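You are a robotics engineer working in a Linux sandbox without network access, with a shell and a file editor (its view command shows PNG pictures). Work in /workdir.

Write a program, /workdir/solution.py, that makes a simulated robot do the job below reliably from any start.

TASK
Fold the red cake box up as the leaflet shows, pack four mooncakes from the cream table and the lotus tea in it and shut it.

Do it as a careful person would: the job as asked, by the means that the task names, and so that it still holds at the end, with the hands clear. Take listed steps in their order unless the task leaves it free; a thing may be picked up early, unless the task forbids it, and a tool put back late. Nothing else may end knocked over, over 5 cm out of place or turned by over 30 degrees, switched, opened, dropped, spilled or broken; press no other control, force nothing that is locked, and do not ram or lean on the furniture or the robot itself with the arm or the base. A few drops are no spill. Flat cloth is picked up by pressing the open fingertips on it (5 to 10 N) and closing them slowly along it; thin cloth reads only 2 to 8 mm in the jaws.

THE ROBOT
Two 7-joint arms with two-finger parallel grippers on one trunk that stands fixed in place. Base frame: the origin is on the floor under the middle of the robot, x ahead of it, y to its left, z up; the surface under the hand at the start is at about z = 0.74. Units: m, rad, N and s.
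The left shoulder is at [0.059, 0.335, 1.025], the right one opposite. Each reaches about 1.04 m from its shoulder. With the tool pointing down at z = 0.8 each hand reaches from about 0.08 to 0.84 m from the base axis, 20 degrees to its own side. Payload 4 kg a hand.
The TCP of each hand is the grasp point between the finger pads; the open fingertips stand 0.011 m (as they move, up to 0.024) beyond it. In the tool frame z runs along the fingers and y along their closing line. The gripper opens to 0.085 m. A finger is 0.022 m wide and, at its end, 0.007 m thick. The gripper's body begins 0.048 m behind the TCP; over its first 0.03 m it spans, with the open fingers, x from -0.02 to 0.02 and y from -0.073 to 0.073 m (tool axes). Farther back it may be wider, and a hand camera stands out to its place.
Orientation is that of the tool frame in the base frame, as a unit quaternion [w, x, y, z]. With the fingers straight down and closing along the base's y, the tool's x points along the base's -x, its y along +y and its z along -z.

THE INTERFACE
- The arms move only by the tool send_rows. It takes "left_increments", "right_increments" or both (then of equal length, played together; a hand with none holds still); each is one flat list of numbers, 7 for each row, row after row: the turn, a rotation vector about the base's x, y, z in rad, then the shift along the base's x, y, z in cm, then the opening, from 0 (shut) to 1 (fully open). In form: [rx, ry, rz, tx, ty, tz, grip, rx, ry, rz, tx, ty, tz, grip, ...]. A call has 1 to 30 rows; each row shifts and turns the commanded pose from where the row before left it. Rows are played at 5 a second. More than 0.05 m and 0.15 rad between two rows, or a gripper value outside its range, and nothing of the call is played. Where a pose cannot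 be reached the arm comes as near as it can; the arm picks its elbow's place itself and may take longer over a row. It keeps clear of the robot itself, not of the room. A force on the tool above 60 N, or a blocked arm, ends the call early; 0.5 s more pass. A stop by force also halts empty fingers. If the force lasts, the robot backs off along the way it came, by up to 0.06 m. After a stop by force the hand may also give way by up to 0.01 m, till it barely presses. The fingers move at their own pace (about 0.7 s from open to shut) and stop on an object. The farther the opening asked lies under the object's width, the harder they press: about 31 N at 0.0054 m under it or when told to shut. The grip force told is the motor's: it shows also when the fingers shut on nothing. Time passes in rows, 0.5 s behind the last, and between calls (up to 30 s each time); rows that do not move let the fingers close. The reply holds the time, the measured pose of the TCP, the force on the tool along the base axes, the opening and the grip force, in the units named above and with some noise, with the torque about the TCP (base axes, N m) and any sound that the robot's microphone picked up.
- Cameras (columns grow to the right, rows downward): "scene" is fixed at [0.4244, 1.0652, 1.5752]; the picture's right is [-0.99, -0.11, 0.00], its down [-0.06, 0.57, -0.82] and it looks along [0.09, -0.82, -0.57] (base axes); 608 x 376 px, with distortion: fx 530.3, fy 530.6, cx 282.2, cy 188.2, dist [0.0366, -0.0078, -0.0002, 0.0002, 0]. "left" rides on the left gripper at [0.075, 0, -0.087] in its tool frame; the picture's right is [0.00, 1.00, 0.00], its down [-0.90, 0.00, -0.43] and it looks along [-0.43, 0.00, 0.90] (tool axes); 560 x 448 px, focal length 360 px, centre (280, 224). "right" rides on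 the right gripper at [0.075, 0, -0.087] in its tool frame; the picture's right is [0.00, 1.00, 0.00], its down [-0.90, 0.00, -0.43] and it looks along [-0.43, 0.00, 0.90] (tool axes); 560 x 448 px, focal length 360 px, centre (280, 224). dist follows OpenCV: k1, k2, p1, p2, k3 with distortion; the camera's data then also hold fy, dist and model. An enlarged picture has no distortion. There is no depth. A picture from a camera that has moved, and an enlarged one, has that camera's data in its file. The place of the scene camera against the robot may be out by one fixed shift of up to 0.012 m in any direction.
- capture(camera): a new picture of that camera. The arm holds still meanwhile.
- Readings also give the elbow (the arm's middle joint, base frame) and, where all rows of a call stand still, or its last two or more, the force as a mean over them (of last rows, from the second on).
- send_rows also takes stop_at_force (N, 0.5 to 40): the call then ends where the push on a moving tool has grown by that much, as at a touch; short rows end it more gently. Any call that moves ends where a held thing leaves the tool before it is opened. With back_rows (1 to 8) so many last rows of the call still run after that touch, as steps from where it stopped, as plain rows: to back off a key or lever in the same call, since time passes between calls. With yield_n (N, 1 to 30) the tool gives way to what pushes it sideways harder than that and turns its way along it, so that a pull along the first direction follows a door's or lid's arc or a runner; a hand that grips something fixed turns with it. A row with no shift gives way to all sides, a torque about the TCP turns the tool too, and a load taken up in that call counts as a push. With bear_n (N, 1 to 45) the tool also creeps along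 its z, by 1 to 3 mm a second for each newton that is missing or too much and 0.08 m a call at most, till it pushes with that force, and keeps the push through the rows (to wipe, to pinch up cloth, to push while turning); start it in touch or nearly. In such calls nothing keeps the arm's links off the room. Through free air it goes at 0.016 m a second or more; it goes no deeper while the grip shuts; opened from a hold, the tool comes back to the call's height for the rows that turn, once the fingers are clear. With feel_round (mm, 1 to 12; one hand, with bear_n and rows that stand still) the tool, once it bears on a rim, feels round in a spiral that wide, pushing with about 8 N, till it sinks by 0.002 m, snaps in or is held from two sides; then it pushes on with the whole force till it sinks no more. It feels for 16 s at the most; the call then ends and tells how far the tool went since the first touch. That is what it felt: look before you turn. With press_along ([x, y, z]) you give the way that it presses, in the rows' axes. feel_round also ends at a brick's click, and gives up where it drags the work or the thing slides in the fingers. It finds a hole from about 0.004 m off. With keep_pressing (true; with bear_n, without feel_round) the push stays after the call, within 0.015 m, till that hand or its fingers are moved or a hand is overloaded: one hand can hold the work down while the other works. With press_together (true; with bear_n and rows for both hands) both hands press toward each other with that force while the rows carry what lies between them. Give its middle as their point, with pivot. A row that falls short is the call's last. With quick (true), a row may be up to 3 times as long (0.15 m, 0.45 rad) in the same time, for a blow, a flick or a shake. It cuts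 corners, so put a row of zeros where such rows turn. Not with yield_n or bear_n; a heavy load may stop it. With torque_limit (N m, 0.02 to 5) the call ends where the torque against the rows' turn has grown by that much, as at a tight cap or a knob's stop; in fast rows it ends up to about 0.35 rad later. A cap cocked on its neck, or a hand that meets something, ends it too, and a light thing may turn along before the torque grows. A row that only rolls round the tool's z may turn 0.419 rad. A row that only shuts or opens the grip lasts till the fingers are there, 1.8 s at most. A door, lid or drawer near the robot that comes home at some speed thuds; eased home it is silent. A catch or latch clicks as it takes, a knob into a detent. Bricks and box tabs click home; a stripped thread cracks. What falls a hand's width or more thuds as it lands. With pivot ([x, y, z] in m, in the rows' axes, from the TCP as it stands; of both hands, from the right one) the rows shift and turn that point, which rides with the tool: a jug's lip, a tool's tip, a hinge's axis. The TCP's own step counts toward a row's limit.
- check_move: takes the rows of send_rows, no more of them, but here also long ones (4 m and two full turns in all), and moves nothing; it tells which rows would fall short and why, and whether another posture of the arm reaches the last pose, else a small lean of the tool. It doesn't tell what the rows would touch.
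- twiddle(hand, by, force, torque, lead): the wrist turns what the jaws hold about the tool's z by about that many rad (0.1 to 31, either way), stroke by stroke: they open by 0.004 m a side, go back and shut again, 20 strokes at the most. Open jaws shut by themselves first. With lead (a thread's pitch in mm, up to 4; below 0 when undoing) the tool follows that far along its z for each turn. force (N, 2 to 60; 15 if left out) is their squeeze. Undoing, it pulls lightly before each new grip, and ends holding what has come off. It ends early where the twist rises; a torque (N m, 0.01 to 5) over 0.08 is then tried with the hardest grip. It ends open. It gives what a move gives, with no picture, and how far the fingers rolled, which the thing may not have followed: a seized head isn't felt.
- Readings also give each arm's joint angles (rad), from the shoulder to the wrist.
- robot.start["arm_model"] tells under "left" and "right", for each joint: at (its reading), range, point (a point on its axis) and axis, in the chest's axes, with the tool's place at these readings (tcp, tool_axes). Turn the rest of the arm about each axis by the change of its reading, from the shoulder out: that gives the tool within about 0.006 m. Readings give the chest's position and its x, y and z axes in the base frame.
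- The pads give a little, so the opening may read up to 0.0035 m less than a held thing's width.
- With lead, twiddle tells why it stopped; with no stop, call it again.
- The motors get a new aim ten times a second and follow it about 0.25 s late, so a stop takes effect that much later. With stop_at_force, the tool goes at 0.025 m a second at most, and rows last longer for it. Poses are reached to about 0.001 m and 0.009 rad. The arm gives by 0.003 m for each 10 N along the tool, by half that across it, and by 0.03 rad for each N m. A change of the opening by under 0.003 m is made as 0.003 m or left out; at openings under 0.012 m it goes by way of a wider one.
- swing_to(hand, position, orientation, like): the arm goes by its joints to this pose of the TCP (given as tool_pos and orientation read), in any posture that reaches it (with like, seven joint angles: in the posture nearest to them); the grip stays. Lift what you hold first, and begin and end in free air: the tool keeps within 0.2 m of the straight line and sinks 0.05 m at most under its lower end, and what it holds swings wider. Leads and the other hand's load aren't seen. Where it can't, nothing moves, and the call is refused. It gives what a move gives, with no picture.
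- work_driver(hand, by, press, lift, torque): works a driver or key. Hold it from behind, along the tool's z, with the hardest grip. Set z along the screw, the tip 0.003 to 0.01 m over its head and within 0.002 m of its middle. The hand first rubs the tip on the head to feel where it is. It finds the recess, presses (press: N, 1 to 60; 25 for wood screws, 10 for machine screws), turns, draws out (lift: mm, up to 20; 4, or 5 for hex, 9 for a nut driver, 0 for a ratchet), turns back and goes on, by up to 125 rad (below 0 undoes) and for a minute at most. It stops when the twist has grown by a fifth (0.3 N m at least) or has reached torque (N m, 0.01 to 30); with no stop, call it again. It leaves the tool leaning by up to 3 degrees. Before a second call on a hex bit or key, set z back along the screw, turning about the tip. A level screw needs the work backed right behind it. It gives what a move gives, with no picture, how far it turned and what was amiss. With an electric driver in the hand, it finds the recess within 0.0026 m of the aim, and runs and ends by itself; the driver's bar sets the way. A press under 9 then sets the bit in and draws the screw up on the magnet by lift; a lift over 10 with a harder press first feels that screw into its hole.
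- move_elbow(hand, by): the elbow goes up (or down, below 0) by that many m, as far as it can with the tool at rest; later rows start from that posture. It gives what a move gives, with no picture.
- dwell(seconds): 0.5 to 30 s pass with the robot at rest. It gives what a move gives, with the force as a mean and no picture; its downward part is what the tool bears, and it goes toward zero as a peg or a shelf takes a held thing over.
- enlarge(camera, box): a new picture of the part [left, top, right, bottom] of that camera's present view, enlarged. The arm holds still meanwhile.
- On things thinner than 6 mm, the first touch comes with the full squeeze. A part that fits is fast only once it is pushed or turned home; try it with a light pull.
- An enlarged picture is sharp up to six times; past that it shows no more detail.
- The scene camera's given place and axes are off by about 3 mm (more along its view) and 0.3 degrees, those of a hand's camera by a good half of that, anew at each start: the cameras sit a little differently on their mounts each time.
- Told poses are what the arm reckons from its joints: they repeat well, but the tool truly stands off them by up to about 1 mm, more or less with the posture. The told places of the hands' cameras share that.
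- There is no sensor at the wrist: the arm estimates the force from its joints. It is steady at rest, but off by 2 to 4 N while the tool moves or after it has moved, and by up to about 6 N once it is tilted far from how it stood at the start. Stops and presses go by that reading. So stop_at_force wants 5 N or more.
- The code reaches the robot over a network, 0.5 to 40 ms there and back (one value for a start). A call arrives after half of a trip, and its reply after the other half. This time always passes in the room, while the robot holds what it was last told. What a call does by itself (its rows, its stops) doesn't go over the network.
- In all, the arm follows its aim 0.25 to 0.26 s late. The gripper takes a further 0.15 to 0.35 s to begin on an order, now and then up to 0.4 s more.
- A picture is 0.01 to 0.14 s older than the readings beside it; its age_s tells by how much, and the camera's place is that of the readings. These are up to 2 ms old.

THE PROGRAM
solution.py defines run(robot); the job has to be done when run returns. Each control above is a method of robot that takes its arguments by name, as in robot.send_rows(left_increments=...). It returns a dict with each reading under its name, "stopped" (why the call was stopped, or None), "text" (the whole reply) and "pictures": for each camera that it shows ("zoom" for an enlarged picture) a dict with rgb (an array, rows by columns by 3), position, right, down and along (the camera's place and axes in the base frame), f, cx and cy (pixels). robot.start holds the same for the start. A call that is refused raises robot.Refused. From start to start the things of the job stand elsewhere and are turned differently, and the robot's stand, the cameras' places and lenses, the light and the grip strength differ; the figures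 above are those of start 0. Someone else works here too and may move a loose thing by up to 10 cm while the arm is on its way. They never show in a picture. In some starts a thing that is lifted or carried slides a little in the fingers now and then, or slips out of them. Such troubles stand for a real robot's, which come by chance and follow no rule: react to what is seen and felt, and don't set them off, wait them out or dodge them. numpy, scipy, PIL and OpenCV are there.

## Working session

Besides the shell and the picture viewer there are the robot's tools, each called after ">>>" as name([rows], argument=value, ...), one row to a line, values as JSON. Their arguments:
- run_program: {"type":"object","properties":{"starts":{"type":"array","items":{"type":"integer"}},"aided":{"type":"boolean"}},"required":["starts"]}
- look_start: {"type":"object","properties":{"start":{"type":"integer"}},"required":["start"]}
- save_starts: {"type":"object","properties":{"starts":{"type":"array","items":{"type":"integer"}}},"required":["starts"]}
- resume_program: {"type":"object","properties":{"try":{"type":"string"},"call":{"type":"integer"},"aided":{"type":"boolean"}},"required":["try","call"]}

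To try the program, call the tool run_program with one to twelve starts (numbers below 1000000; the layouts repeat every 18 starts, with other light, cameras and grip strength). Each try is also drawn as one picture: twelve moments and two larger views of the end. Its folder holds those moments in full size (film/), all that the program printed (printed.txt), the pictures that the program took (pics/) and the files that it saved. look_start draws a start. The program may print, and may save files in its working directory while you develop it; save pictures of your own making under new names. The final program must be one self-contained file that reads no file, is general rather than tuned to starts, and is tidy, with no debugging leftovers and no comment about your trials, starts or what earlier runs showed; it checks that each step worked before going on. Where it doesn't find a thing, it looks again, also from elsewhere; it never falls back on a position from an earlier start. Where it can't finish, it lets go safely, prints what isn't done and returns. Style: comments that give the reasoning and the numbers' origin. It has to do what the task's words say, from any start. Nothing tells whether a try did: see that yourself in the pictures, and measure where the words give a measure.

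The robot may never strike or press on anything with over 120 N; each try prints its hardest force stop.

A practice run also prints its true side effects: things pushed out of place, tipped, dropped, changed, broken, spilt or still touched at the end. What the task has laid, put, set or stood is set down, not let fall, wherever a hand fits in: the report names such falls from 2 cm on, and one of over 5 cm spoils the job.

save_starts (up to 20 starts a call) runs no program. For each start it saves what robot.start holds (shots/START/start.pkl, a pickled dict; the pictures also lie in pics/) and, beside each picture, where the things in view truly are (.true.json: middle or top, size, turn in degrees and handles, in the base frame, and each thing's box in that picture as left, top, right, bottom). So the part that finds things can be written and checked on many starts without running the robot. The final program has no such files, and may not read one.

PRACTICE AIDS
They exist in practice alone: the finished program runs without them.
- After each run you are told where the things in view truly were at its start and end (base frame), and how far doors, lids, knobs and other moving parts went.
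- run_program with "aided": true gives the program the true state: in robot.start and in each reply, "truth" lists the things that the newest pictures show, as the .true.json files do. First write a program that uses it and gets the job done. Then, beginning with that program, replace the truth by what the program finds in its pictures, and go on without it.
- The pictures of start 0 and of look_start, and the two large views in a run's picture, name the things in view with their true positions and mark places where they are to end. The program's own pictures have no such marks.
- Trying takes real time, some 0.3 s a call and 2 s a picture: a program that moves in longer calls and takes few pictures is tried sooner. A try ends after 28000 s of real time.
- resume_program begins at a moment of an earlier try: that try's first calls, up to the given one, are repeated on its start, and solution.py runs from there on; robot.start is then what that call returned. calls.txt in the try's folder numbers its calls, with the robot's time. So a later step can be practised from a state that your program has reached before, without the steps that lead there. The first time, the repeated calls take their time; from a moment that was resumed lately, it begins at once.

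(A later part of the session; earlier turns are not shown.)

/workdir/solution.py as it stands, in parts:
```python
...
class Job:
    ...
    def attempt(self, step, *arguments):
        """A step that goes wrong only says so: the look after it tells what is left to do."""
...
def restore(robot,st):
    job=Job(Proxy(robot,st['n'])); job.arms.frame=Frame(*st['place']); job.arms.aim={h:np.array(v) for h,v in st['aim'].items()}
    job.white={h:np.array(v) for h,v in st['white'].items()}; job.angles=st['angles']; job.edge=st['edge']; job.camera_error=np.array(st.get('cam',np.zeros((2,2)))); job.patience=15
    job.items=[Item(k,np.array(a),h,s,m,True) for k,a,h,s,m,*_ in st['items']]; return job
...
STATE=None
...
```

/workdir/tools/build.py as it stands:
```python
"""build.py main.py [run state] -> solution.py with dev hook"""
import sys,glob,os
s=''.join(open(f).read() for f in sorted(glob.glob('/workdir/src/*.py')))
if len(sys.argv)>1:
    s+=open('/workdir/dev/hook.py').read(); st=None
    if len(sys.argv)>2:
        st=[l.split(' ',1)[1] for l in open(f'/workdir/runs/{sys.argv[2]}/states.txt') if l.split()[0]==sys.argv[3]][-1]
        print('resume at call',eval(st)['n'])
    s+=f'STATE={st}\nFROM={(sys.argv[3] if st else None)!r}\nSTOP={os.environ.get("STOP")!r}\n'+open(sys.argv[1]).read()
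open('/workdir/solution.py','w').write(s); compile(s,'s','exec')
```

```bash
cd /workdir; sed -n '/== packed/,$p' runs/070_start12/log.txt | cut -c1-230; echo; echo ------16; sed -n '/== flaps/,/== back/p;/== packed/,$p' runs/070_start16/log.txt | cut -c1-230
```

```text
== packed #298 t=545 real 1195
  under   #301 l [-0.3 88.9 41.5] F[ 1.8  4.3 -0.3] g0.0/21 r [   1.8 -128.1  101.4] F[ 0.6 -0.6 -1. ] g69.9/0
  over    #302 l [ 0.6 91.3 41.4] F[ 1.1  7.5 -1.1] g0.0/21 r [  2.  -52.5  56.3] F[-0.7 -4.   2.6] g72.8/2
   lid 162 163 -1.5424508257820473
  left off #303 l [ -0.6 110.9  80. ] F[ 0.2  2.3 -2.5] g0.0/21 r [  2.  -52.   55.8] F[ 0.4 -1.6  2.5] g72.0/0
  flap    #304 l [ 0.4 65.9 80.4] F[1.3 6.8 0.6] g0.0/21 r [  2.1 -52.8  56.4] F[-0.3 -3.   3.7] g73.2/2
   lid 170 172 -0.7663145523014134
  down    #305 l [ 0.4 70.  64.5] F[ 0.8  5.6 -0.2] g0.0/21 r [  1.9 -50.7  52.8] F[-1.8 -4.7  4.7] g74.5/4
   peek #306 [1.  5.6] (0, 0) fw=89 wt=83 iw=96 bw=87 l=76 f=116 fw=94 fbe=89 nbe=91
  down2   #307 l [ 0.6 71.6 59.3] F[ 0.6  5.  -0.2] g0.0/21 r [  1.9 -50.2  51. ] F[-0.6 -4.3  4.9] g74.9/5
   peek #308 [1.  5.6] (0, 0) fw=89 wt=83 iw=96 bw=87 l=78 f=115 fw=94 fbe=89 nbe=91
  down3   #309 l [ 0.1 81.3 60.4] F[ 0.4  3.4 -0.6] g0.0/21 r [  2.2 -49.9  49.4] F[-1.2 -2.1  5.5] g74.5/4
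   peek #310 [1.  5.6] (0, 0) fw=89 wt=83 iw=96 bw=88 l=78 f=95 fw=94 fbe=89 nbe=91
   lid 181 182 1.9806838251605887
   lid 181 183.98068382516058 0.4312825052082565
  shut    #313 l [ -0.1 114.8  69.8] F[ 0.2  2.6 -0.3] g0.0/21 r [  2.3 -49.9  47.3] F[ 0.2 -3.4  6.1] g75.6/4
   peek #314 [1.  5.6] (0, 0) fw=89 wt=83 iw=96 bw=88 l=79 f=90 fw=94 fbe=89 nbe=91
   !! #316 t=572.8 ['stopped in row 10 (left hand): the force on the tool passed its limit at 65 N (the readings are from after the stop); the commanded pose is now the measured one']
Trouble in tuck_lid: stopped in row 10 (left hand): the force on the tool passed its limit at 65 N (the readings are from after the stop); the commanded pose is now the measured one
   off [('right', array([ 0.1,  1.2, -2.5]))]
look #321 t=578 p54 [515.5  53.1   0.6] err[-0.5 -2.9 -0.4] bw=93/86 l=75/80 (f 88) (nw 90) (nbe 89)
slant #324 t=581 p56 [515.5  53.1   0.6] err[-0.5 -2.9 -0.4] bw=92/86 l=76/80 f=69/88 (nw 90) (nbe 89)
   off [('left', array([-0.8,  1.1, -2.7]))]
look #328 t=585 p58 [515.5  54.6   0.3] err[-0.5 -1.4 -0.7] (bw 86) (l 80) (f 88) (nw 90)
   !! #330 t=590.6 ['stopped in row 11 (left hand): the force on the tool passed its limit at 71 N (the readings are from after the stop); the commanded pose is now the measured one']
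Trouble in press_lid: stopped in row 11 (left hand): the force on the tool passed its limit at 71 N (the readings are from after the stop); the commanded pose is now the measured one
look #333 t=593 p60 [515.5  54.6   0.3] err[-0.5 -2.4 -0.7] (iw 85) bw=94/86 l=74/80 (f 88) (nw 90)
slant #336 t=595 p62 [515.5  54.6   0.3] err[-0.5 -2.4 -0.7] (iw 85) bw=92/86 l=76/80 f=69/88 (nw 90)
look #339 t=598 p64 [516.5  56.6   1. ] err[ 0.5 -0.4  0. ] (bw 86) (l 80) (f 88) (nw 90)
   !! #341 t=603.0 ['stopped in row 11 (left hand): the force on the tool passed its limit at 67 N (the readings are from after the stop); the commanded pose is now the measured one']
Trouble in press_lid: stopped in row 11 (left hand): the force on the tool passed its limit at 67 N (the readings are from after the stop); the commanded pose is now the measured one
look #344 t=605 p66 [516.5  56.6   1. ] err[ 0.5 -1.4  0. ] bw=94/86 l=74/80 (f 88) (nw 90)
slant #347 t=608 p68 [516.5  56.6   1. ] err[ 0.5 -1.4  0. ] bw=92/86 l=76/80 f=69/88 (nw 90)
look #350 t=611 p70 [515.8  56.6   0.3] err[-0.2 -1.4 -0.8] (bw 86) (l 80) (f 88) (nw 90)
   !! #352 t=615.8 ['stopped in row 11 (left hand): the force on the tool passed its limit at 72 N (the readings are from after the stop); the commanded pose is now the measured one']
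Trouble in press_lid: stopped in row 11 (left hand): the force on the tool passed its limit at 72 N (the readings are from after the stop); the commanded pose is now the measured one
look #355 t=618 p72 [517.   56.6   0.6] err[ 1.  -2.4 -0.4] (wt 94) bw=94/86 l=74/80 (f 88) (nw 90)
slant #358 t=621 p74 [517.   56.6   0.6] err[ 1.  -2.4 -0.4] (wt 94) bw=92/86 l=76/80 f=69/88 (nw 90)
look #361 t=624 p76 [516.3  56.6   0.6] err[ 0.3 -2.4 -0.4] (wt 94) (bw 86) (l 80) (f 88) (nw 90)
   !! #363 t=628.4 ['stopped in row 11 (left hand): the force on the tool passed its limit at 72 N (the readings are from after the stop); the commanded pose is now the measured one']
Trouble in press_lid: stopped in row 11 (left hand): the force on the tool passed its limit at 72 N (the readings are from after the stop); the commanded pose is now the measured one
look #366 t=630 p78 [516.5  58.1   0.2] err[-0.5 -1.9  0.2] (wt 94) bw=93/86 l=74/80 (f 88) (nw 90)
slant #369 t=634 p80 [516.5  58.1   0.2] err[-0.5 -1.9  0.2] (wt 94) bw=92/86 l=76/80 f=69/88 (nw 90)
   off [('left', array([-1. ,  0.2, -2.8]))]
look #373 t=638 p82 [516.8  58.4   0.2] err[-0.2 -1.6  0.2] (wt 94) (iw 85) (bw 86) (l 80) (f 88) (nw 90)
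GIVE UP shutting the lid does not stay shut
          #373 l [  0.8  93.4 295.3] F[ 1.   2.1 -1. ] g0.0/0 r [   0.  -255.6  295. ] F[-1.2  0.8  1. ] g0.0/21
   peek #374 [0.2 1.6] (0, 0) fw=89 wt=94 iw=85 bw=86 l=80 f=88 fs=90 fw=93 ns=90 nw=90
left elbow [ 224.   260.  1405.8] q [  25.   25.    6.   72.   -3.   83. -109.] right elbow [ 256. -370. 1395.] q [ -10.   29.  -44.   74.   20.   85. -122.]

------16
== flaps #239 t=460 real 1096
  grip    #244 l [61.5  9.6  6.5] F[-2.9  2.2 25.1] g0.0/36 r [-102.  -183.4   18. ] F[-3.7 -0.3  0.5] g2.8/40
  top     #245 l [63.8 11.8  6.4] F[ 0.4  4.  24.4] g0.0/35 r [-103.1  -76.8  100.8] F[-7.1 -6.6  2.6] g3.2/40
look #251 t=492 p30 [558.8 -10.7   0.4] err[ 0.8 -0.7 -0.6] (wt 84) (iw 95) bw=33/? (l -7) (nw 90)
== back #251 t=492 real 1173
== packed #325 t=608 real 1376
  under   #328 l [ 0.2 89.4 41.3] F[-0.3  1.4  1.8] g0.0/36 r [   0.9 -130.2  101.1] F[-1.2  1.2  1. ] g70.0/1
  over    #329 l [ 1.3 92.  41.3] F[0.2 5.  1. ] g0.0/36 r [  1.3 -54.1  55.8] F[-2.1 -4.2  3.1] g71.6/1
   lid 162 163 -1.5909555310658217
  left off #330 l [ -0.6 111.5  79.5] F[1.1 1.1 0.5] g0.0/37 r [  1.3 -53.3  55.2] F[-1.6 -1.9  2.9] g71.2/0
  flap    #331 l [ 0.6 66.  79.6] F[1.5 3.8 0.4] g0.0/37 r [  1.4 -53.7  55.7] F[-2.1 -2.7  4. ] g71.6/3
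   lid 170 172 -0.959608593832741
  down    #332 l [-0.2 70.  63.7] F[0.9 3.3 0.3] g0.0/36 r [  1.4 -51.9  52.3] F[-1.5 -2.3  8. ] g71.6/5
   peek #333 [-1.8  3.9] (0, 0) fw=89 wt=84 iw=95 bw=90 l=73 f=118 fw=92 fbe=90 nbe=90
  down2   #334 l [-0.3 72.1 59.1] F[0.1 3.3 0.4] g0.0/37 r [  1.5 -51.2  50.6] F[-2.1 -1.7  3.8] g72.0/5
   peek #335 [-1.8  3.9] (0, 0) fw=89 wt=84 iw=95 bw=90 l=74 f=116 fw=92 fbe=90 nbe=90
  down3   #336 l [-0.9 82.1 59.9] F[0.8 2.5 0. ] g0.0/36 r [  1.6 -51.3  49.1] F[-1.8 -0.1  5.9] g72.0/4
   peek #337 [-1.8  3.9] (0, 0) fw=89 wt=84 iw=95 bw=90 l=74 f=98 fw=92 fbe=90 nbe=90
   !! #338 t=630.3 ['stopped in row 4 (right hand): the held thing left the tool; the commanded pose is now the measured one']
   lid 181 182 -0.716210115154865
  shut    #340 l [  0.2 115.5  69.6] F[ 0.2 -0.1  1.9] g0.0/37 r [  0.4 -49.3  44.7] F[-0.5 -1.1  6.1] g71.2/2
   peek #341 [-2.7  5.9] (0, 0) fw=89 wt=84 iw=95 bw=90 l=82 f=60 fw=92 fbe=90 nbe=90
  pressed #343 l [ 0.6 60.1 56.5] F[-2.   1.2 11.6] g0.0/36 r [  0.  -49.7  43.1] F[-2.3 -1.6  2.9] g70.4/1
   peek #344 [-2.7  5.9] (0, 0) fw=89 wt=84 iw=95 bw=90 l=88 f=10 fw=92 fbe=90 nbe=90
look #350 t=648 p57 [559.8  -5.9  -0. ] err[ 2.8 -0.9 -0. ] (wt 84) (iw 95) bw=49/? l=54/52 (f 29) (nw 90)
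look #353 t=650 p59 [559.3  -5.4  -0. ] err[ 2.3 -0.4 -0. ] (wt 84) (iw 95) (f 29) (nw 90)
  under   #356 l [-0.1 90.2 40.6] F[1.7 1.1 1.9] g0.0/36 r [  -0.8 -128.8  100.3] F[-0.1  1.8  2.1] g70.0/0
  over    #357 l [ 0.6 91.3 40.5] F[2.1 3.  1.6] g0.0/36 r [ -0.8 -52.4  55. ] F[-2.4  0.3  0.4] g70.4/1
   lid 162 163 -2.7159971983100917
  left off #358 l [  0.2 112.4  78.5] F[-0.1  0.3  1.7] g0.0/36 r [  0.1 -52.1  54.9] F[-0.8  1.7 -0.4] g70.4/1
  flap    #359 l [ 1.6 68.2 75.6] F[ 1.7  5.7 -5.5] g0.0/36 r [  0.8 -53.6  64.9] F[-3.6 -5.9 17.5] g72.4/13
   lid 170 172 6.103933013313947
   lid 170 178 -0.11724145603442926
  down    #361 l [ 1.1 71.8 62.9] F[ 2.   3.5 -0.7] g0.0/36 r [  1.4 -52.   57.7] F[-4.8 -3.7 21.9] g72.8/10
   peek #362 [-0.3  2.4] (0, 0) fw=89 wt=84 iw=95 bw=85 l=74 f=99 fw=92 fbe=89 nbe=89
  down2   #363 l [ 0.9 73.7 59.2] F[1.4 2.5 1.4] g0.0/36 r [  1.6 -52.2  55.4] F[-4.9 -2.1 22. ] g73.2/10
   peek #364 [-0.3  3.4] (0, 0) fw=89 wt=84 iw=95 bw=86 l=74 f=99 fw=92 fbe=89 nbe=89
  down3   #365 l [ 0.4 83.1 60. ] F[1.1 2.5 0.4] g0.0/36 r [  1.4 -53.4  52. ] F[-6.6 -7.  18.4] g73.6/9
   peek #366 [-0.3  3.4] (0, 0) fw=89 wt=84 iw=95 bw=90 l=70 f=89 fw=92 fbe=90 nbe=90
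   lid 181 188 100.49686922847516
   lid 181 194 92.12485528588263
   lid 181 200 96.96232844503089
  shut    #371 l [ -0.4 115.6  68.1] F[-0.   1.  -0.2] g0.0/36 r [  2.1 -53.7  41.5] F[-3.  -3.6 21.6] g73.6/9
   peek #372 [-0.3  5.4] (0, 0) fw=89 wt=84 iw=95 bw=91 l=89 f=-37 fw=92 fbe=90 nbe=90
  pressed #374 l [-0.4 59.7 54.2] F[-0.9  0.2  7.4] g0.0/36 r [  2.3 -53.4  41.6] F[-2.1 -4.2 20.3] g73.6/8
   peek #375 [-0.3  5.4] (0, 0) fw=89 wt=84 iw=95 bw=90 l=89 f=-31 fw=92 fbe=90 nbe=90
   !! #378 t=689.2 ['stopped in row 8 (right hand): the held thing left the tool; the commanded pose is now the measured one']
look #382 t=694 p66 [559.5   0.3  -0.2] err[ 1.5 -1.7 -0.2] (wt 84) (iw 95) bw=48/? l=56/52 (f -19) (nw 90)
look #385 t=696 p68 [560.    0.3   0.2] err[ 2.  -1.7  0.2] (wt 84) (iw 95) (l 52) (f -19) (nw 90)
  under   #388 l [ 0.  89.4 41.8] F[0.6 1.6 2.2] g0.0/36 r [   0.9 -128.8  101. ] F[-2.2  0.9  1.5] g70.4/0
  over    #389 l [ 0.6 91.  41.8] F[0.5 4.4 2. ] g0.0/36 r [  0.5 -52.7  55.1] F[-0.2 -0.9  1.6] g70.8/2
   lid 162 163 -2.5463454091969693
  left off #390 l [  0.2 111.4  80.2] F[-0.5  0.6  1.3] g0.0/36 r [  0.3 -52.1  55.3] F[-1.4  2.   2.2] g70.4/0
  flap    #391 l [ 1.2 67.7 80.9] F[-0.3  7.4  3. ] g0.0/36 r [  1.1 -55.6  55. ] F[-1.8 -2.8  1.6] g70.8/3
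   lid 170 172 -0.6957529155214104
  down    #392 l [ 1.2 72.7 63.3] F[0.8 5.9 0.3] g0.0/36 r [  2.  -53.5  52.3] F[-1.4 -5.8  5.3] g70.8/5
   peek #393 [-1.   2.7] (0, 0) fw=89 wt=84 iw=95 bw=87 l=83 f=-36 fw=91 fbe=89 nbe=89
  down2   #394 l [ 1.3 74.2 59.1] F[1.9 5.9 2.2] g0.0/36 r [  2.2 -52.5  52.2] F[-1.2 -4.4 10.8] g71.6/7
   peek #395 [-1.   2.7] (0, 0) fw=89 wt=84 iw=95 bw=88 l=84 f=-38 fw=91 fbe=89 nbe=89
  down3   #396 l [-0.7 81.9 59.3] F[ 0.   1.8 -2.8] g0.0/36 r [  1.8 -49.7  52.4] F[-4.7 -2.7 12.4] g71.2/8
   peek #397 [-1.   3.7] (0, 0) fw=89 wt=84 iw=95 bw=90 l=82 f=-37 fw=91 fbe=90 nbe=90
   !! #398 t=718.4 ['stopped in row 4 (right hand): the held thing left the tool; the commanded pose is now the measured one']
   lid 181 182 0.725795098738971
  shut    #400 l [ -0.4 114.7  69.1] F[0.2 1.6 1.1] g0.0/36 r [  1.3 -48.7  46.6] F[-0.3  0.   5.9] g71.2/2
   peek #401 [-1.   7.7] (0, 0) fw=89 wt=84 iw=95 bw=90 l=89 f=-39 fw=91 fbe=90 nbe=90
  pressed #403 l [-0.3 60.  52.6] F[-0.8  1.9  5.6] g0.0/36 r [  0.9 -49.3  45.1] F[-0.4  0.8  2.7] g70.0/1
   peek #404 [-1.   6.7] (0, 0) fw=89 wt=84 iw=95 bw=87 l=93 f=-35 fw=91 fbe=89 nbe=89
look #410 t=737 p75 [560.    5.8   0.2] err[ 1.  -1.2  0.2] (wt 84) (iw 95) bw=50/? l=57/55 (f -23) (nw 90)
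look #413 t=739 p77 [560.8   5.8  -0.1] err[ 1.8 -1.2 -0.1] (wt 84) (iw 95) (f -23) (nw 90)
  under   #416 l [ 0.6 89.7 41.4] F[0.6 0.9 1.2] g0.0/36 r [  -0.6 -129.2  101.1] F[-2.2  3.7  1.3] g70.4/0
  over    #417 l [ 1.4 91.1 41.5] F[1.  2.7 1.2] g0.0/35 r [ -1.4 -52.7  55.2] F[-3.3  0.8  3.1] g70.8/1
   lid 162 163 -2.4697886175130317
  left off #418 l [  0.7 111.1  79.7] F[-0.2  1.2  1.6] g0.0/36 r [ -0.2 -52.4  54.6] F[-3.9  0.8  3.1] g70.8/1
  flap    #419 l [ 2.3 68.  79.9] F[-0.1  7.9  2.5] g0.0/36 r [  0.4 -55.7  54.6] F[-4.6 -3.   1.8] g71.2/3
   lid 170 172 -0.9346466188721081
  down    #420 l [ 2.2 72.5 63.2] F[-0.2  7.1 -0.7] g0.0/36 r [  0.5 -54.   52. ] F[-0.8 -4.4  6.7] g70.8/7
   peek #421 [-1.8  2.1] (0, 0) fw=89 wt=84 iw=96 bw=86 l=84 f=-37 fw=91 fbe=89 nbe=89
  down2   #422 l [ 1.9 74.4 59. ] F[0.6 6.5 0.5] g0.0/36 r [  1.  -52.6  52.3] F[-2.8 -6.5 11.2] g71.2/7
   peek #423 [-1.8  2.1] (0, 0) fw=89 wt=84 iw=96 bw=88 l=84 f=-38 fw=91 fbe=89 nbe=89
  down3   #424 l [ 0.3 80.9 58.7] F[-0.2  2.8 -4.6] g0.0/36 r [  0.8 -50.1  51.8] F[-3.6 -1.6 12.8] g71.2/8
   peek #425 [-1.8  3.1] (0, 0) fw=89 wt=84 iw=96 bw=90 l=83 f=-40 fw=91 fbe=90 nbe=90
   !! #426 t=761.2 ['stopped in row 4 (right hand): the held thing left the tool; the commanded pose is now the measured one']
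   lid 181 182 0.7794176516022651
  shut    #428 l [  0.1 115.7  69.8] F[0.6 1.4 2.1] g0.0/36 r [  0.6 -49.3  46.6] F[-0.3 -1.3  6.7] g70.4/5
   peek #429 [-1.8  4.1] (0, 0) fw=89 wt=84 iw=96 bw=90 l=89 f=-32 fw=91 fbe=90 nbe=90
  pressed #431 l [-0.2 60.4 53.6] F[-1.1  1.9  5.8] g0.0/36 r [  0.5 -49.7  46.1] F[-1.4 -0.9  5.6] g70.4/4
   peek #432 [-1.8  5.1] (0, 0) fw=89 wt=84 iw=96 bw=89 l=91 f=-36 fw=91 fbe=90 nbe=90
look #438 t=780 p84 [559.8   8.8  -0.1] err[ 0.8 -2.2 -0.1] (wt 84) bw=50/50 l=58/55 (f -24) (nw 90)
look #441 t=782 p86 [559.8   9.3  -0.1] err[ 0.8 -1.7 -0.1] (wt 84) (iw 96) (f -24) (nw 90)
  under   #444 l [-0.1 90.1 40.6] F[-0.   0.1  1.6] g0.0/36 r [  -0.5 -128.6  100.6] F[-2.7  1.1  1.1] g70.4/0
  over    #445 l [ 0.6 91.3 40.7] F[0.2 2.2 1.9] g0.0/36 r [ -0.3 -52.2  54.5] F[-2.2 -0.   2.6] g70.8/1
   lid 162 163 -3.178674876915502
  left off #446 l [ -0.7 111.7  78.7] F[-0.9  1.1  1.5] g0.0/36 r [  0.1 -51.2  54.7] F[-1.7  1.9  2.2] g70.4/1
  flap    #447 l [ 1.4 68.8 79.3] F[-0.1  8.4  2.5] g0.0/36 r [  1.  -54.9  54.2] F[-1.  -2.6  2.1] g70.8/3
   lid 170 172 -1.230678848232683
  down    #448 l [ 1.  73.3 63.3] F[-0.1  6.2  0.7] g0.0/36 r [  1.1 -52.8  51.9] F[-1.  -6.3  6.4] g71.6/6
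   peek #449 [-0.8  2.7] (0, 0) fw=89 wt=84 iw=96 bw=86 l=84 f=-37 fw=91 fbe=89 nbe=89
  down2   #450 l [ 1.3 74.2 59. ] F[-0.4  4.5  2.5] g0.0/36 r [  1.5 -52.3  52.2] F[-1.9 -6.  10. ] g71.6/10
   peek #451 [-0.8  3.7] (0, 0) fw=89 wt=84 iw=96 bw=87 l=85 f=-38 fw=91 fbe=89 nbe=89
  down3   #452 l [-1.  81.9 58. ] F[-0.7  1.5 -2.5] g0.0/36 r [  1.1 -49.2  52.1] F[-0.9 -3.1 11.1] g70.8/6
   peek #453 [-0.8  3.7] (0, 0) fw=89 wt=84 iw=96 bw=90 l=83 f=-38 fw=91 fbe=90 nbe=90
   !! #454 t=804.0 ['stopped in row 4 (right hand): the held thing left the tool; the commanded pose is now the measured one']
   lid 181 182 0.5176690740834613
  shut    #456 l [  0.1 115.3  69.1] F[0.4 0.5 1.7] g0.0/36 r [  0.6 -49.5  46.2] F[-2.2 -1.7  6.4] g70.0/5
   peek #457 [-0.8  3.7] (0, 0) fw=89 wt=84 iw=96 bw=90 l=90 f=-35 fw=91 fbe=90 nbe=90
  pressed #459 l [ 0.3 61.3 52.9] F[-0.7  4.3  7.4] g0.0/36 r [  0.3 -50.9  45.6] F[-0.7 -2.3  5.9] g70.4/5
   peek #460 [-0.8  4.7] (0, 0) fw=89 wt=84 iw=96 bw=87 l=93 f=-37 fw=91 fbe=89 nbe=89
look #466 t=822 p93 [561.   12.3  -0.1] err[ 2.  -1.7 -0.1] (wt 84) (iw 96) bw=50/? l=57/56 (f -24) (nw 90)
look #469 t=824 p95 [561.   11.6  -0.1] err[ 2.  -2.4 -0.1] (wt 84) (iw 96) (f -24) (nw 90)
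GIVE UP shutting the lid does not stay shut
          #469 l [  0.6  95.9 294.8] F[1.  0.3 1.1] g0.0/36 r [   0.5 -254.   294.7] F[-0.2  1.3  1.7] g0.0/35
   peek #470 [-2.   2.4] (0, 0) fw=89 wt=84 iw=96 l=56 f=-24 fs=89 fw=91 ns=89 nw=90
left elbow [ 284.   254.  1373.1] q [  20.   34.   -8.   57.    5.   89. -116.] right elbow [ 311.  -431.  1346.9] q [ -20.   41.  -65.   66.   36.   93. -126.]
```

```bash
cd /workdir; for d in runs/070_start*; do echo "## $d"; sed -n '/== packed/,$p' $d/log.txt | head -24 | grep -E "peek|  down|flap|over|lid 1|shut|slant|pressed" | sed 's/fw=.. wt/wt/; s/fw=9.*//; s/g0.0\/[0-9]*//' | cut -c1-150 | paste -sd' ' | sed 's/  */ /g' | sed 's/ \(flap\|down\|down2\|down3\|shut\|pressed\|slant\) #/\n  \1 #/g' | cut -c1-200; done
```

```text
## runs/070_start1
 over #303 l [-0.4 91.9 41.8] F[-0.4 5.3 3.8] r [ 1. -53.2 55.1] F[-1.2 -2.2 1.7] g71.2/0 lid 162 163 -2.334214436641248
  flap #305 l [-0.9 67.9 80. ] F[-0.3 9.5 4.2] r [ 0.9 -55. 55.6] F[-0.9 -4.9 3. ] g72.0/4 lid 170 172 -0.6320373956486471
  down #306 l [-1. 71.7 64.4] F[0.3 7.2 3.7] r [ 1. -52.5 52.5] F[-1.7 -3.6 6. ] g72.8/6 peek #307 [0.8 3.3] (0, 0) wt=82 iw=97 bw=88 l=78 f=115
  down2 #308 l [-0.8 73.8 59.2] F[-0.1 6.9 4. ] r [ 1. -51.7 51.7] F[-1.5 -3.3 8.2] g73.6/8 peek #309 [0.8 3.3] (0, 0) wt=82 iw=97 bw=88 l=80 f=111
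  down3 #310 l [-1.3 81.5 60.8] F[0.3 2.2 2.8] r [ 0.6 -51.1 46.8] F[ 0.3 -1. 2.2] g71.2/0 peek #311 [0.8 3.3] (0, 0) wt=82 iw=97 bw=90 l=85 f=93 lid 181 182 -0.839100816966595
  shut #314 l [ 0.2 115.1 69. ] F[-0.3 1.4 2.7] r [ 0.2 -49.2 44.6] F[-2.2 -0.8 4.6] g71.5/2 peek #315 [0.8 4.3] (0, 0) wt=82 iw=97 bw=90 l=88 f=92
  pressed #317 l [ 0. 59.7 50.1] F[-0.2 1.6 4.5] r [ 0.5 -49.5 43.2] F[-1.7 -0.2 2.6] g71.2/0 peek #318 [0.8 4.3] (0, 0) wt=82 iw=97 bw=91 l=91 f=90
  slant #327 t=605 p57 [514. 78.7 -3.3] err[-1. -2.3 -0.3] (wt 82) (iw 97) bw=92/89 l=90/92 f=70/88 ==
  shut #327 t=605 real 1451
## runs/070_start10

## runs/070_start11
 over #323 l [ 0.2 92.5 42.1] F[ 2.3 3. -0.6] r [ 1.3 -53.9 53.8] F[-1. -5.8 4.1] g62.4/3 lid 162 163 -3.927206493395815
  flap #326 l [ 1.2 67.9 78.3] F[ 2.8 7.8 -0.7] r [ 0.6 -54.9 56.2] F[-1.6 -6.1 4.1] g71.6/4 lid 170 172 0.8174208770409952
  down #327 l [ 1.4 71.8 63.1] F[ 0.7 3.7 -3.3] r [ 0.9 -52.5 54.2] F[-2.2 -6.2 8.9] g72.9/7 peek #328 [2.5 3.1] (0, 0) wt=81 iw=98 bw=87 l=81 f=113 fbe=89 nw=90 nbe=89
  down2 #329 l [ 1.2 73.3 59. ] F[-0.5 2.3 -1.2] r [ 0.9 -51.5 53.4] F[-2.5 -6.2 10. ] g73.9/11 peek #330 [2.5 3.1] (0, 0) wt=81 iw=98 bw=87 l=83 f=110 fbe=89 nw=90 nbe=89
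  down3 #332 l [-0.1 81.1 60. ] F[ 2.1 -1.3 -1.1] r [ 0.9 -50.1 45.8] F[ 0.2 -2. 3.4] g70.0/0 peek #333 [2.5 3.1] (0, 0) wt=81 iw=98 bw=90 l=89 f=92 fbe=92 nw=90 nbe=92 lid 181 182 -1.1903544124104997
  shut #335 l [ 0.2 115.3 69.8] F[ 3.1 -0.5 -2.4] r [ -0. -49.7 44.2] F[-0.1 -1.3 3.5] g70.3/2 peek #336 [2.5 3.1] (0, 0) wt=81 iw=98 bw=91 l=91 f=89 fbe=92 nw=90 nbe=92
  pressed #338 l [ 0.7 60.8 51. ] F[ 2.1 0.7 -1.2] r [ -0. -49.8 44.2] F[ 0.2 -1.3 3.5] g70.3/2 peek #339 [2.5 3.1] (0, 0) wt=81 iw=98 bw=90 l=91 f=89 fbe=92 nw=90 nbe=92
  slant #348 t=622 p71 [504.6 44.8 1.3] err[-0.4 -2.2 0.3] (wt 81) (iw 98) bw=92/89 l=90/93 f=66/87 (nw 90) ==
  shut #348 t=622 real 1353
## runs/070_start12
 over #302 l [ 0.6 91.3 41.4] F[ 1.1 7.5 -1.1] r [ 2. -52.5 56.3] F[-0.7 -4. 2.6] g72.8/2 lid 162 163 -1.5424508257820473
  flap #304 l [ 0.4 65.9 80.4] F[1.3 6.8 0.6] r [ 2.1 -52.8 56.4] F[-0.3 -3. 3.7] g73.2/2 lid 170 172 -0.7663145523014134
  down #305 l [ 0.4 70. 64.5] F[ 0.8 5.6 -0.2] r [ 1.9 -50.7 52.8] F[-1.8 -4.7 4.7] g74.5/4 peek #306 [1. 5.6] (0, 0) wt=83 iw=96 bw=87 l=76 f=116
  down2 #307 l [ 0.6 71.6 59.3] F[ 0.6 5. -0.2] r [ 1.9 -50.2 51. ] F[-0.6 -4.3 4.9] g74.9/5 peek #308 [1. 5.6] (0, 0) wt=83 iw=96 bw=87 l=78 f=115
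  down3 #309 l [ 0.1 81.3 60.4] F[ 0.4 3.4 -0.6] r [ 2.2 -49.9 49.4] F[-1.2 -2.1 5.5] g74.5/4 peek #310 [1. 5.6] (0, 0) wt=83 iw=96 bw=88 l=78 f=95 lid 181 182 1.9806838251605887 lid 181 183.980683825
  shut #313 l [ -0.1 114.8 69.8] F[ 0.2 2.6 -0.3] r [ 2.3 -49.9 47.3] F[ 0.2 -3.4 6.1] g75.6/4 peek #314 [1. 5.6] (0, 0) wt=83 iw=96 bw=88 l=79 f=90
  slant #324 t=581 p56 [515.5 53.1 0.6] err[-0.5 -2.9 -0.4] bw=92/86 l=76/80 f=69/88 (nw 90) (nbe 89)
## runs/070_start14
 over #379 l [ 1.3 90.7 41.3] F[-2.9 5.1 -2.8] r [ 0.1 -53.5 56.2] F[-2.9 -4. 4.3] g71.8/1 lid 162 163 -1.4282236330506546
  flap #381 l [ 0.8 65.8 79.4] F[-2.7 5.7 -1.5] r [ -0.1 -54.7 56.9] F[-3. -4.5 5.7] g73.0/2 lid 170 172 0.04262557388056276
  down #382 l [ 0.9 69.2 64.1] F[-2.3 4.6 -1.3] r [ 0.1 -52.8 53.4] F[-1. -2.9 9. ] g73.7/5 peek #383 [1. 3.5] (0, 0) wt=81 iw=98 bw=87 l=77 f=115 fbe=91 nw=92 nbe=91
  down2 #384 l [ 1. 71.3 59.1] F[-2.8 3.5 -1.3] r [ 0.1 -52.4 51.8] F[-2.7 -3. 9.2] g73.3/6 peek #385 [1. 3.5] (0, 0) wt=81 iw=98 bw=88 l=78 f=114 fbe=91 nw=92 nbe=91
  down3 #386 l [ 0.3 81.3 60.4] F[-2.9 2.2 -0.8] r [ 0.6 -51.2 49.7] F[-3.2 -3.2 9.4] g73.0/5 peek #387 [1. 3.5] (0, 0) wt=81 iw=98 bw=89 l=78 f=95 lid 181 182 -0.6932298096474412
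  shut #390 l [ 0.3 114.8 69.1] F[-2.9 1.1 -1.7] r [ 0.6 -50.5 44.9] F[-2.6 -2. 5.3] g71.8/1 peek #391 [1. 3.5] (0, 0) wt=81 iw=98 bw=90 l=84 f=94
  pressed #393 l [ 0.4 59.4 50.5] F[-0.9 -1. 1.2] r [ 0.2 -50. 42.7] F[-2.4 -0.7 4.8] g70.7/0 peek #394 [1. 4.5] (0, 0) wt=81 iw=98 bw=90 l=90 f=90 fbe=91 nw=92 nbe=91
  slant #403 t=694 p83 [513.1 65.4 0.3] err[ 1.1 -4.6 -0.7] (wt 81) (iw 98) bw=92/89 l=88/92 f=67/88 ==
  shut #403 t=694 real 1483
## runs/070_start15

## runs/070_start16
 over #329 l [ 1.3 92. 41.3] F[0.2 5. 1. ] r [ 1.3 -54.1 55.8] F[-2.1 -4.2 3.1] g71.6/1 lid 162 163 -1.5909555310658217
  flap #331 l [ 0.6 66. 79.6] F[1.5 3.8 0.4] r [ 1.4 -53.7 55.7] F[-2.1 -2.7 4. ] g71.6/3 lid 170 172 -0.959608593832741
  down #332 l [-0.2 70. 63.7] F[0.9 3.3 0.3] r [ 1.4 -51.9 52.3] F[-1.5 -2.3 8. ] g71.6/5 peek #333 [-1.8 3.9] (0, 0) wt=84 iw=95 bw=90 l=73 f=118
  down2 #334 l [-0.3 72.1 59.1] F[0.1 3.3 0.4] r [ 1.5 -51.2 50.6] F[-2.1 -1.7 3.8] g72.0/5 peek #335 [-1.8 3.9] (0, 0) wt=84 iw=95 bw=90 l=74 f=116
  down3 #336 l [-0.9 82.1 59.9] F[0.8 2.5 0. ] r [ 1.6 -51.3 49.1] F[-1.8 -0.1 5.9] g72.0/4 peek #337 [-1.8 3.9] (0, 0) wt=84 iw=95 bw=90 l=74 f=98 lid 181 182 -0.716210115154865
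  shut #340 l [ 0.2 115.5 69.6] F[ 0.2 -0.1 1.9] r [ 0.4 -49.3 44.7] F[-0.5 -1.1 6.1] g71.2/2 peek #341 [-2.7 5.9] (0, 0) wt=84 iw=95 bw=90 l=82 f=60
  pressed #343 l [ 0.6 60.1 56.5] F[-2. 1.2 11.6] r [ 0. -49.7 43.1] F[-2.3 -1.6 2.9] g70.4/1 peek #344 [-2.7 5.9] (0, 0) wt=84 iw=95 bw=90 l=88 f=10 over #357 l [ 0.6 91.3 40.5] F[2.1 3. 1.6] r [ -0.
## runs/070_start17
 over #335 l [ 0.9 91.6 41.5] F[0.3 4.1 0.4] r [ -0.5 -53. 55.2] F[ 1.7 -2.7 3.5] g71.5/1 lid 162 163 -2.3809225027054084
  flap #337 l [ 0.3 67.9 79.8] F[1. 4.5 0.7] r [ -0.2 -54.8 55.6] F[ 0.5 -4. 4.4] g72.5/4 lid 170 172 -0.7212221730430821
  down #338 l [ 0.3 72. 62.6] F[ 0.5 5.7 -1.4] r [ -0.2 -52.1 52.2] F[ 0.4 -3.9 6.4] g72.0/8 peek #339 [-1.2 3.7] (0, 0) wt=81 iw=98 bw=87 l=80 f=118
  down2 #340 l [ 0.1 73. 58.9] F[1.5 4.4 0.7] r [ -0.3 -51.4 51.8] F[-0.3 -3.8 8.3] g72.7/10 peek #341 [-1.2 3.7] (0, 0) wt=81 iw=98 bw=88 l=81 f=117
  down3 #342 l [-1.3 82.1 60. ] F[ 1.2 2.5 -0.1] r [ -0.2 -51.2 48. ] F[ 0.2 -2.3 6.4] g71.2/3 peek #343 [-1.2 4.7] (0, 0) wt=81 iw=98 bw=89 l=85 f=93 lid 181 182 -1.2332020348386812
  shut #346 l [ 0.1 115.1 69.7] F[-0.6 -0. -0.8] r [ 0.5 -49.2 44. ] F[ 1.8 -0.9 3.8] g70.7/1 peek #347 [-1.2 4.7] (0, 0) wt=81 iw=98 bw=90 l=89 f=91
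  pressed #349 l [ 0.5 59.6 50.8] F[0.5 0. 2.2] r [ 0.4 -49.2 43.4] F[ 2. -1.2 2.5] g70.5/0 peek #350 [-1.2 4.7] (0, 0) wt=81 iw=98 bw=90 l=91 f=90
  slant #359 t=649 p63 [551.7 42.3 -0.6] err[ 1.7 -4.7 0.4] (wt 81) (iw 98) bw=92/89 l=87/92 f=66/88 (fbe 90) (nw 90) ==
  shut #359 t=649 real 1528
## runs/070_start2
 over #317 l [ 1.4 91.8 41.9] F[-0.8 4.7 1.9] r [ 0.5 -53. 55.9] F[-2.2 -2.9 1.5] g71.6/1 lid 162 163 -1.5945673907694458
  flap #319 l [ 0.6 65.3 79.8] F[-2.4 6.1 2.7] r [ 0.2 -53.6 56.4] F[-2.3 -3.9 2.1] g72.4/2 lid 170 172 0.1048635880434694
  down #320 l [ 0.7 70.6 63.4] F[-0.1 4. 1.3] r [ 0.2 -51.5 53.4] F[-2.6 -3.2 4.4] g72.8/5 peek #321 [-0.8 5. ] (0, 0) wt=83 iw=96 bw=87 l=78 f=119
  down2 #322 l [ 0.7 72.3 58.1] F[-0.5 4.8 1.4] r [ 0.3 -50.6 52.3] F[-3.4 -4.7 5.9] g73.6/7 peek #323 [-0.8 5. ] (0, 0) wt=83 iw=96 bw=88 l=79 f=117
  down3 #324 l [ 0.1 81.6 60.3] F[-2.3 2.6 1.1] r [ 0.6 -50.3 50.1] F[-1.3 -1.8 4.7] g72.8/4 peek #325 [0.2 5. ] (0, 0) wt=83 iw=96 bw=89 l=79 f=97 lid 181 182 -0.9788560066276348
  shut #328 l [ 0.3 114.9 69.6] F[-1.5 0.4 0.6] r [ 0.6 -49.5 44.3] F[ 1.3 -0.8 2. ] g71.6/1 peek #329 [0.2 5. ] (0, 0) wt=83 iw=96 bw=90 l=86 f=94
  pressed #331 l [-0.1 59.8 50.8] F[-0.5 0.6 3.1] r [ -0.5 -50.3 43.1] F[-1.5 -2.2 3.2] g70.4/1 peek #332 [-0.8 5. ] (0, 0) wt=83 iw=96 bw=90 l=90 f=90 fbe=90 nw=90 nbe=91
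  slant #341 t=633 p59 [514.9 58. -2.2] err[-0.1 -5. -0.2] (wt 83) (iw 96) bw=92/90 l=87/91 f=68/89 (nw 90) ==
  shut #341 t=633 real 1383
## runs/070_start3
 over #327 l [ 1.3 92.4 42.1] F[1.5 3.6 0.7] r [ 0.6 -52.2 55. ] F[ 1. -2.4 -0.1] g70.7/0 lid 162 163 -2.609798216720899
  flap #329 l [ 1.5 68.5 80. ] F[-0.8 5.8 1.1] r [ 0.6 -54. 55.8] F[ 1.4 -4.3 0.5] g72.0/2 lid 170 172 -0.647083609426633
  down #330 l [ 1.5 73. 64.1] F[ 1.1 3.1 -1.1] r [ 0.5 -51.8 52.6] F[-0.1 -4.1 4.8] g72.3/6 peek #331 [1.2 4.3] (0, 0) wt=83 bw=87 l=78 f=112
  down2 #332 l [ 1.1 74.7 59.7] F[1.1 4.1 1.5] r [ 0.8 -51.1 50.9] F[ 0.5 -4.4 4.8] g73.6/8 peek #333 [1.2 4.3] (0, 0) wt=83 bw=87 l=81 f=109
  down3 #335 l [-0.4 81.4 60.7] F[1. 2.3 1.3] r [ 1.1 -50.8 46.3] F[ 2.5 -1.6 1.1] g72.0/1 peek #336 [1.2 4.3] (0, 0) wt=83 bw=88 l=86 f=92 lid 181 182 -0.9452494332688279
  shut #338 l [ -0.7 113.9 69.1] F[ 0.3 -1.6 1.5] r [ -0.3 -49.3 44.3] F[ 2.2 -2.2 1. ] g71.7/1 peek #339 [1.3 5.3] (0, 0) wt=83 bw=89 l=89 f=91
  pressed #341 l [-0.4 58.7 50.5] F[0.9 1. 3.8] r [ 0.4 -49.6 43.2] F[ 1.6 -1. 0.6] g70.7/0 peek #342 [1.3 5.3] (0, 0) wt=83 iw=96 bw=90 l=92 f=88 fbe=90 nw=90 nbe=93
  slant #351 t=639 p59 [508.8 37.2 3.4] err[-1.2 -4.8 0.4] (wt 83) (iw 96) bw=92/89 l=87/92 f=66/88 ==
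  shut #351 t=639 real 1389
## runs/070_start5
 over #408 l [ 1. 91.3 40.7] F[ 1.1 1.7 -4.6] r [ -0.2 -53.4 56.3] F[ 1.4 -4. 2.1] g72.0/2 lid 162 163 -1.5264565260012462
  flap #410 l [ 1.1 66.8 79.4] F[-2. 3.1 -3.8] r [ -0.1 -54. 55.3] F[ 0.2 -3.5 4. ] g72.4/2 lid 170 172 -0.8722736211508435
  down #411 l [ 1. 71.2 62.9] F[-0.4 3.9 -3.4] r [ -0.1 -52. 52.5] F[-0.8 -4.1 4.8] g72.4/5 peek #412 [-0.8 5.4] (0, 0) wt=83 iw=96 bw=86 l=80 f=118 fbe=89 nw=90 nbe=89
  down2 #413 l [ 1.2 72.4 58.4] F[-0.6 2. -3.4] r [ -0. -51.3 51.5] F[-2. -2.7 7.8] g73.2/7 peek #414 [-0.8 5.4] (0, 0) wt=83 iw=96 bw=86 l=81 f=116 fbe=89 nw=90 nbe=89
  down3 #415 l [ 0.1 81.5 59.5] F[ 0.4 1.3 -6.8] r [ 0.3 -50.8 50.2] F[-1.5 -2.4 8. ] g73.2/6 peek #416 [-0.8 5.4] (0, 0) wt=83 iw=96 bw=87 l=82 f=94 lid 181 182 -0.4151169296774615
  shut #419 l [ 0.4 114.8 69.6] F[-0.7 -1.4 -4.8] r [ 0.1 -49. 45.2] F[ 0.4 -1.2 4.5] g71.6/1 peek #420 [-0.8 5.4] (0, 0) wt=83 iw=96 bw=90 l=87 f=92
  pressed #422 l [-0.1 59.7 50.4] F[-0.1 -1.3 -1.1] r [ 0.4 -49.8 43.6] F[ 0.9 -1.1 3.2] g70.8/0 peek #423 [-0.8 6.4] (0, 0) wt=83 iw=96 bw=90 l=91 f=89
  slant #432 t=756 p77 [605.8 66.6 -1.3] err[ 0.8 -4.4 -1.3] (wt 83) (iw 96) bw=92/90 l=88/91 f=68/89 ==
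  shut #432 t=756 real 1738
## runs/070_start6
 over #313 l [ 0.1 90.3 42.3] F[-0.6 5.9 -3.5] r [ -0.3 -53.7 55.5] F[-0.1 -3.8 2.4] g71.9/2 lid 162 163 -2.0987764607737622
  flap #315 l [-0.7 65.8 80.5] F[-2. 8.3 -3.6] r [ 0. -54.6 55.5] F[-1.8 -3.7 2.8] g71.9/2 lid 170 172 -0.5829320148900825
  down #316 l [-0.3 70.2 64.9] F[-1.3 6.1 -3.2] r [ 0.3 -52.9 52.6] F[-1.3 -4.2 4.6] g72.5/6 peek #317 [1.8 5.6] (0, 0) wt=82 iw=97 bw=86 l=80 f=117 fbe=89 nw=89 nbe=89
  down2 #318 l [-0.4 71.9 59.1] F[-1.2 5.7 -4.5] r [ 0.1 -51.8 51.3] F[-1.6 -3.3 7.8] g73.5/8 peek #319 [1.8 5.6] (0, 0) wt=82 iw=97 bw=86 l=81 f=115 fbe=89 nw=89 nbe=89
  down3 #320 l [-1. 80.2 61.5] F[-3.6 2.6 -3.6] r [ 0.6 -51.6 48.4] F[-0.7 -3.6 6.2] g72.8/3 peek #321 [1.8 5.6] (0, 0) wt=82 iw=97 bw=87 l=84 f=92 lid 181 182 -0.743690354920719
  shut #324 l [ 0.6 116.1 69.5] F[-1.5 0.9 -2.7] r [ 0.5 -50.2 44.8] F[-1.1 -1.6 2.6] g71.6/0 peek #325 [1.8 5.6] (0, 0) wt=82 iw=97 bw=89 l=88 f=91
  pressed #327 l [ 0.3 59.8 50.4] F[-0.8 0.7 -0.3] r [ -0.2 -49.8 43.7] F[-1.8 -1.2 3.1] g70.7/0 peek #328 [1.8 6.6] (0, 0) wt=82 iw=97 bw=89 l=92 f=88 fbe=90 nw=89 nbe=90
  slant #338 t=618 p57 [562.1 42.9 -0.7] err[-1.9 -5.1 0.3] (wt 82) (iw 97) bw=92/89 l=92/92 f=68/88 (nw 89) ==
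  shut #338 t=618 real 1335
```

```bash
cd /workdir; ls runs/070_start12/pics | grep scene | grep png; ls runs/070_start12/film; cat tools/montage.py; sed -n 298,318p runs/070_start12/calls.txt | cut -c1-150
```

```text
000_scene.png
350_scene.png
352_scene.png
354_scene.png
358_scene.png
420_scene.png
00_0s.png
01_42s.png
02_72s.png
03_113s.png
04_144s.png
05_211s.png
06_261s.png
07_364s.png
08_456s.png
09_565s.png
10_600s.png
11_639s.png
import sys
from PIL import Image, ImageDraw
def montage(files, out, cols=3, scale=1.0, labels=None):
    ims=[Image.open(f).convert('RGB') for f in files]
    ims=[i.resize((int(i.width*scale),int(i.height*scale)),Image.LANCZOS) for i in ims]
    w=max(i.width for i in ims); h=max(i.height for i in ims)
    rows=(len(ims)+cols-1)//cols
    M=Image.new('RGB',(w*cols,h*rows))
    for k,i in enumerate(ims):
        M.paste(i,((k%cols)*w,(k//cols)*h))
        d=ImageDraw.Draw(M); t=labels[k] if labels else files[k][-28:]
        d.rectangle([(k%cols)*w,(k//cols)*h,(k%cols)*w+6*len(t)+4,(k//cols)*h+12],fill=(0,0,0))
        d.text(((k%cols)*w+2,(k//cols)*h),t,fill=(255,255,0))
    M.save(out)
if __name__=='__main__':
    montage(sys.argv[4:],sys.argv[1],int(sys.argv[2]),float(sys.argv[3]))
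298 545.2 s capture
299 549.1 s send_rows
300 551.6 s send_rows
301 554.5 s send_rows
302 559.6 s send_rows
303 560.7 s send_rows
304 563.0 s send_rows
305 564.3 s send_rows
306 564.3 s capture
307 565.2 s send_rows
308 565.2 s capture
309 566.5 s send_rows
310 566.5 s capture
311 567.8 s send_rows
312 568.5 s send_rows
313 569.2 s send_rows
314 569.2 s capture
315 570.3 s send_rows
316 572.8 s send_rows
317 574.2 s send_rows
318 577.0 s send_rows
```

```bash
cd /workdir; cat > dev/t1.py <<'EOF'
PEEK=['right','left','scene']
def run(robot):
    job=restore(robot,STATE)
    job.attempt(tuck_lid)
EOF
python3 tools/build.py dev/t1.py 070_start12 packed; grep -n "STATE=" solution.py | cut -c1-100
```

```text
resume at call 298
1616:STATE={'n': 298, 'place': [514.0257838004219, 50.38489716352334, 0.6666666666666667], 'aim': {'
```

>>> resume_program(try="070_start12", call=298, aided=true)

```text
start 12: the program ran to its end; ended at 583 s after 32 calls; force stops 0; side effects: none; picture: runs/071_start12/film.png
truly, at the start (base frame, m): red cake box middle [0.616, 0.074, 0.741], turned -169.0 degrees; mooncake middle [0.595, -0.334, 0.753], turned -174.0 degrees; red cake box inside top [0.616, 0.073, 0.743], turned -169.0 degrees; mooncake middle [0.479, 0.355, 0.753], turned -94.0 degrees; mooncake middle [0.483, -0.37, 0.753], turned -13.0 degrees; mooncake middle [0.397, 0.365, 0.753], turned -112.0 degrees; lotus tea middle [0.682, -0.356, 0.754], turned 97.0 degrees; red cake box right front ear middle [0.467, 0.161, 0.741], turned to -0.0 degrees (shut 90.0, open 0.0); red cake box inner wall middle [0.585, 0.237, 0.741], turned to -0.0 degrees (shut 90.0, open 0.0); red cake box wall top middle [0.59, 0.21, 0.741], turned to -0.0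 degrees (shut 90.0, open 0.0); red cake box front wall middle [0.595, 0.183, 0.741], turned to -0.0 degrees (shut 90.0, open 0.0); red cake box right side middle [0.488, 0.05, 0.741], turned to 0.0 degrees (shut 90.0, open 0.0); red cake box right lid wing middle [0.538, -0.163, 0.741], turned to 0.0 degrees (shut 90.0, open 0.0); red cake box left front ear middle [0.723, 0.209, 0.741], turned to -0.0 degrees (shut 90.0, open 0.0); red cake box right back ear middle [0.508, -0.058, 0.741], turned to 0.0 degrees (shut 90.0, open 0.0); red cake box lid middle [0.656, -0.138, 0.741], turned to 0.0 degrees (shut 90.0, open 0.0)
truly, at the end (base frame, m): red cake box wall top middle [0.514, 0.14, 0.79], turned to 83.1 degrees (shut 90.0, open 0.0); red cake box lid flap middle [0.514, 0.132, 0.767], turned to 87.6 degrees (shut 90.0, open 0.0); red cake box inner wall middle [0.514, 0.136, 0.767], turned to 96.0 degrees (shut 90.0, open 0.0); red cake box front wall middle [0.514, 0.143, 0.766], turned to 89.4 degrees (shut 90.0, open 0.0); red cake box lid middle [0.515, 0.05, 0.788], turned to 92.4 degrees (shut 90.0, open 0.0); red cake box back wall middle [0.517, -0.031, 0.766], turned to 88.5 degrees (shut 90.0, open 0.0); red cake box right lid wing middle [0.413, 0.051, 0.77], turned to 90.4 degrees (shut 90.0, open 0.0); red cake box right side middle [0.408, 0.055, 0.766], turned to 89.3 degrees (shut 90.0, open 0.0); red cake box left side middle [0.622, 0.058, 0.766], turned to 89.3 degrees (shut 90.0, open 0.0); box leaflet middle [0.892, -0.034, 0.873], turned -81.0 degrees
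truly, parts that move: red cake box right front ear turns from 90 (shut) to 0 (open) degrees: -0 at the start, -16.7 to 152.2 on the way, 89.6 at the end; red cake box inner wall turns from 90 (shut) to 0 (open) degrees: -0 at the start, -0 to 109.7 on the way, 96 at the end; red cake box wall top turns from 90 (shut) to 0 (open) degrees: -0 at the start, -0.2 to 87.9 on the way, 83.1 at the end; red cake box front wall turns from 90 (shut) to 0 (open) degrees: -0 at the start, -0 to 97.1 on the way, 89.4 at the end; red cake box right side turns from 90 (shut) to 0 (open) degrees: 0 at the start, 0 to 142.1 on the way, 89.3 at the end; red cake box right lid wing turns from 90 (shut) to 0 (open) degrees: 0 at the start, 0 to 158.2 on the way, 90.4 at the end; red cake box left front ear turns from 90 (shut) to 0 (open) degrees: -0 at the start, -19.7 to 152.5 on the way, 89.6 at the end; red cake box right back ear turns from 90 (shut) to 0 (open) degrees: 0 at the start, -16.7 to 156.7 on the way, 89.2 at the end
```

```bash
cd /workdir; ls runs | tail -2; cut -c1-170 runs/071_start12/log.txt; ls runs/071_start12/pics | grep png
```

```text
070_start6
071_start12
  under   #301 l [-0.7 90.4 42.5] F[1.4 3.6 0.3] g0.0/21 r [   1.9 -128.5  101.1] F[-0.8 -0.1 -0.8] g69.9/0
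  over    #302 l [ 0.  91.9 42.5] F[1.3 5.9 0.6] g0.0/21 r [  1.6 -52.   55.8] F[-1.5 -5.3  2.2] g72.0/1
   lid 162 163 -1.9375457176769295
  left off #303 l [  0.3 111.9  79.4] F[ 1.4  2.8 -0.6] g0.0/21 r [  1.8 -52.   55.3] F[ 0.6 -3.3  1. ] g71.6/0
  flap    #304 l [ 0.3 66.9 79.9] F[ 2.2  8.2 -0.5] g0.0/21 r [  1.9 -52.7  56.1] F[-0.9 -3.8  2. ] g72.4/2
   lid 170 172 -0.8594228795258396
  down    #305 l [-0.1 71.2 63.7] F[ 0.9  6.1 -0.5] g0.0/21 r [  1.7 -51.   52.5] F[-0.7 -3.9  4.8] g73.5/5
   peek #308 [1.  5.6] (0, 0) fw=89 wt=83 iw=96 bw=86 l=79 f=115 ffe=90 fbe=89 ns=89 nw=90 nfe=90
  down2   #309 l [ 0.2 73.3 58.5] F[ 0.9  5.7 -1.2] g0.0/21 r [  1.7 -49.7  51.1] F[-1.6 -3.1  3.9] g74.9/7
   peek #312 [1.  5.6] (0, 0) fw=89 wt=83 iw=96 bw=86 l=80 f=113 ns=89 nw=90
  down3   #313 l [ 0.1 81.6 60.2] F[ 0.6  3.9 -1.7] g0.0/21 r [  1.9 -49.7  49.4] F[-2.7 -2.7  6. ] g74.5/5
   peek #316 [1.  5.6] (0, 0) fw=89 wt=83 iw=96 bw=87 l=82 f=92 ns=89 nw=90
   !! #318 t=568.4 ['stopped in row 1 (right hand): the held thing left the tool; the commanded pose is now the measured one']
   lid 181 182 -0.5778354423376229
  shut    #319 l [ -0.1 115.4  69.7] F[ 1.6  2.  -0.5] g0.0/21 r [  0.8 -49.5  45. ] F[ 1.5 -1.7  4.4] g72.4/0
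   peek #322 [1.  5.6] (0, 0) fw=89 wt=83 iw=96 bw=88 l=88 f=91 fs=89 ns=89 nw=90
  pressed #324 l [-0.3 59.8 50.9] F[-0.6  2.   0.6] g0.0/21 r [  0.3 -50.1  43.5] F[ 1.  -2.9  1.3] g71.6/0
   peek #327 [1.  5.6] (0, 0) fw=89 wt=83 iw=96 bw=89 l=92 f=88 fs=89 ns=89 nw=90
342_right.png
351_right.png
352_left.png
353_scene.png
355_right.png
356_left.png
357_scene.png
359_right.png
360_left.png
361_scene.png
365_right.png
366_left.png
367_scene.png
370_right.png
371_left.png
372_scene.png
```

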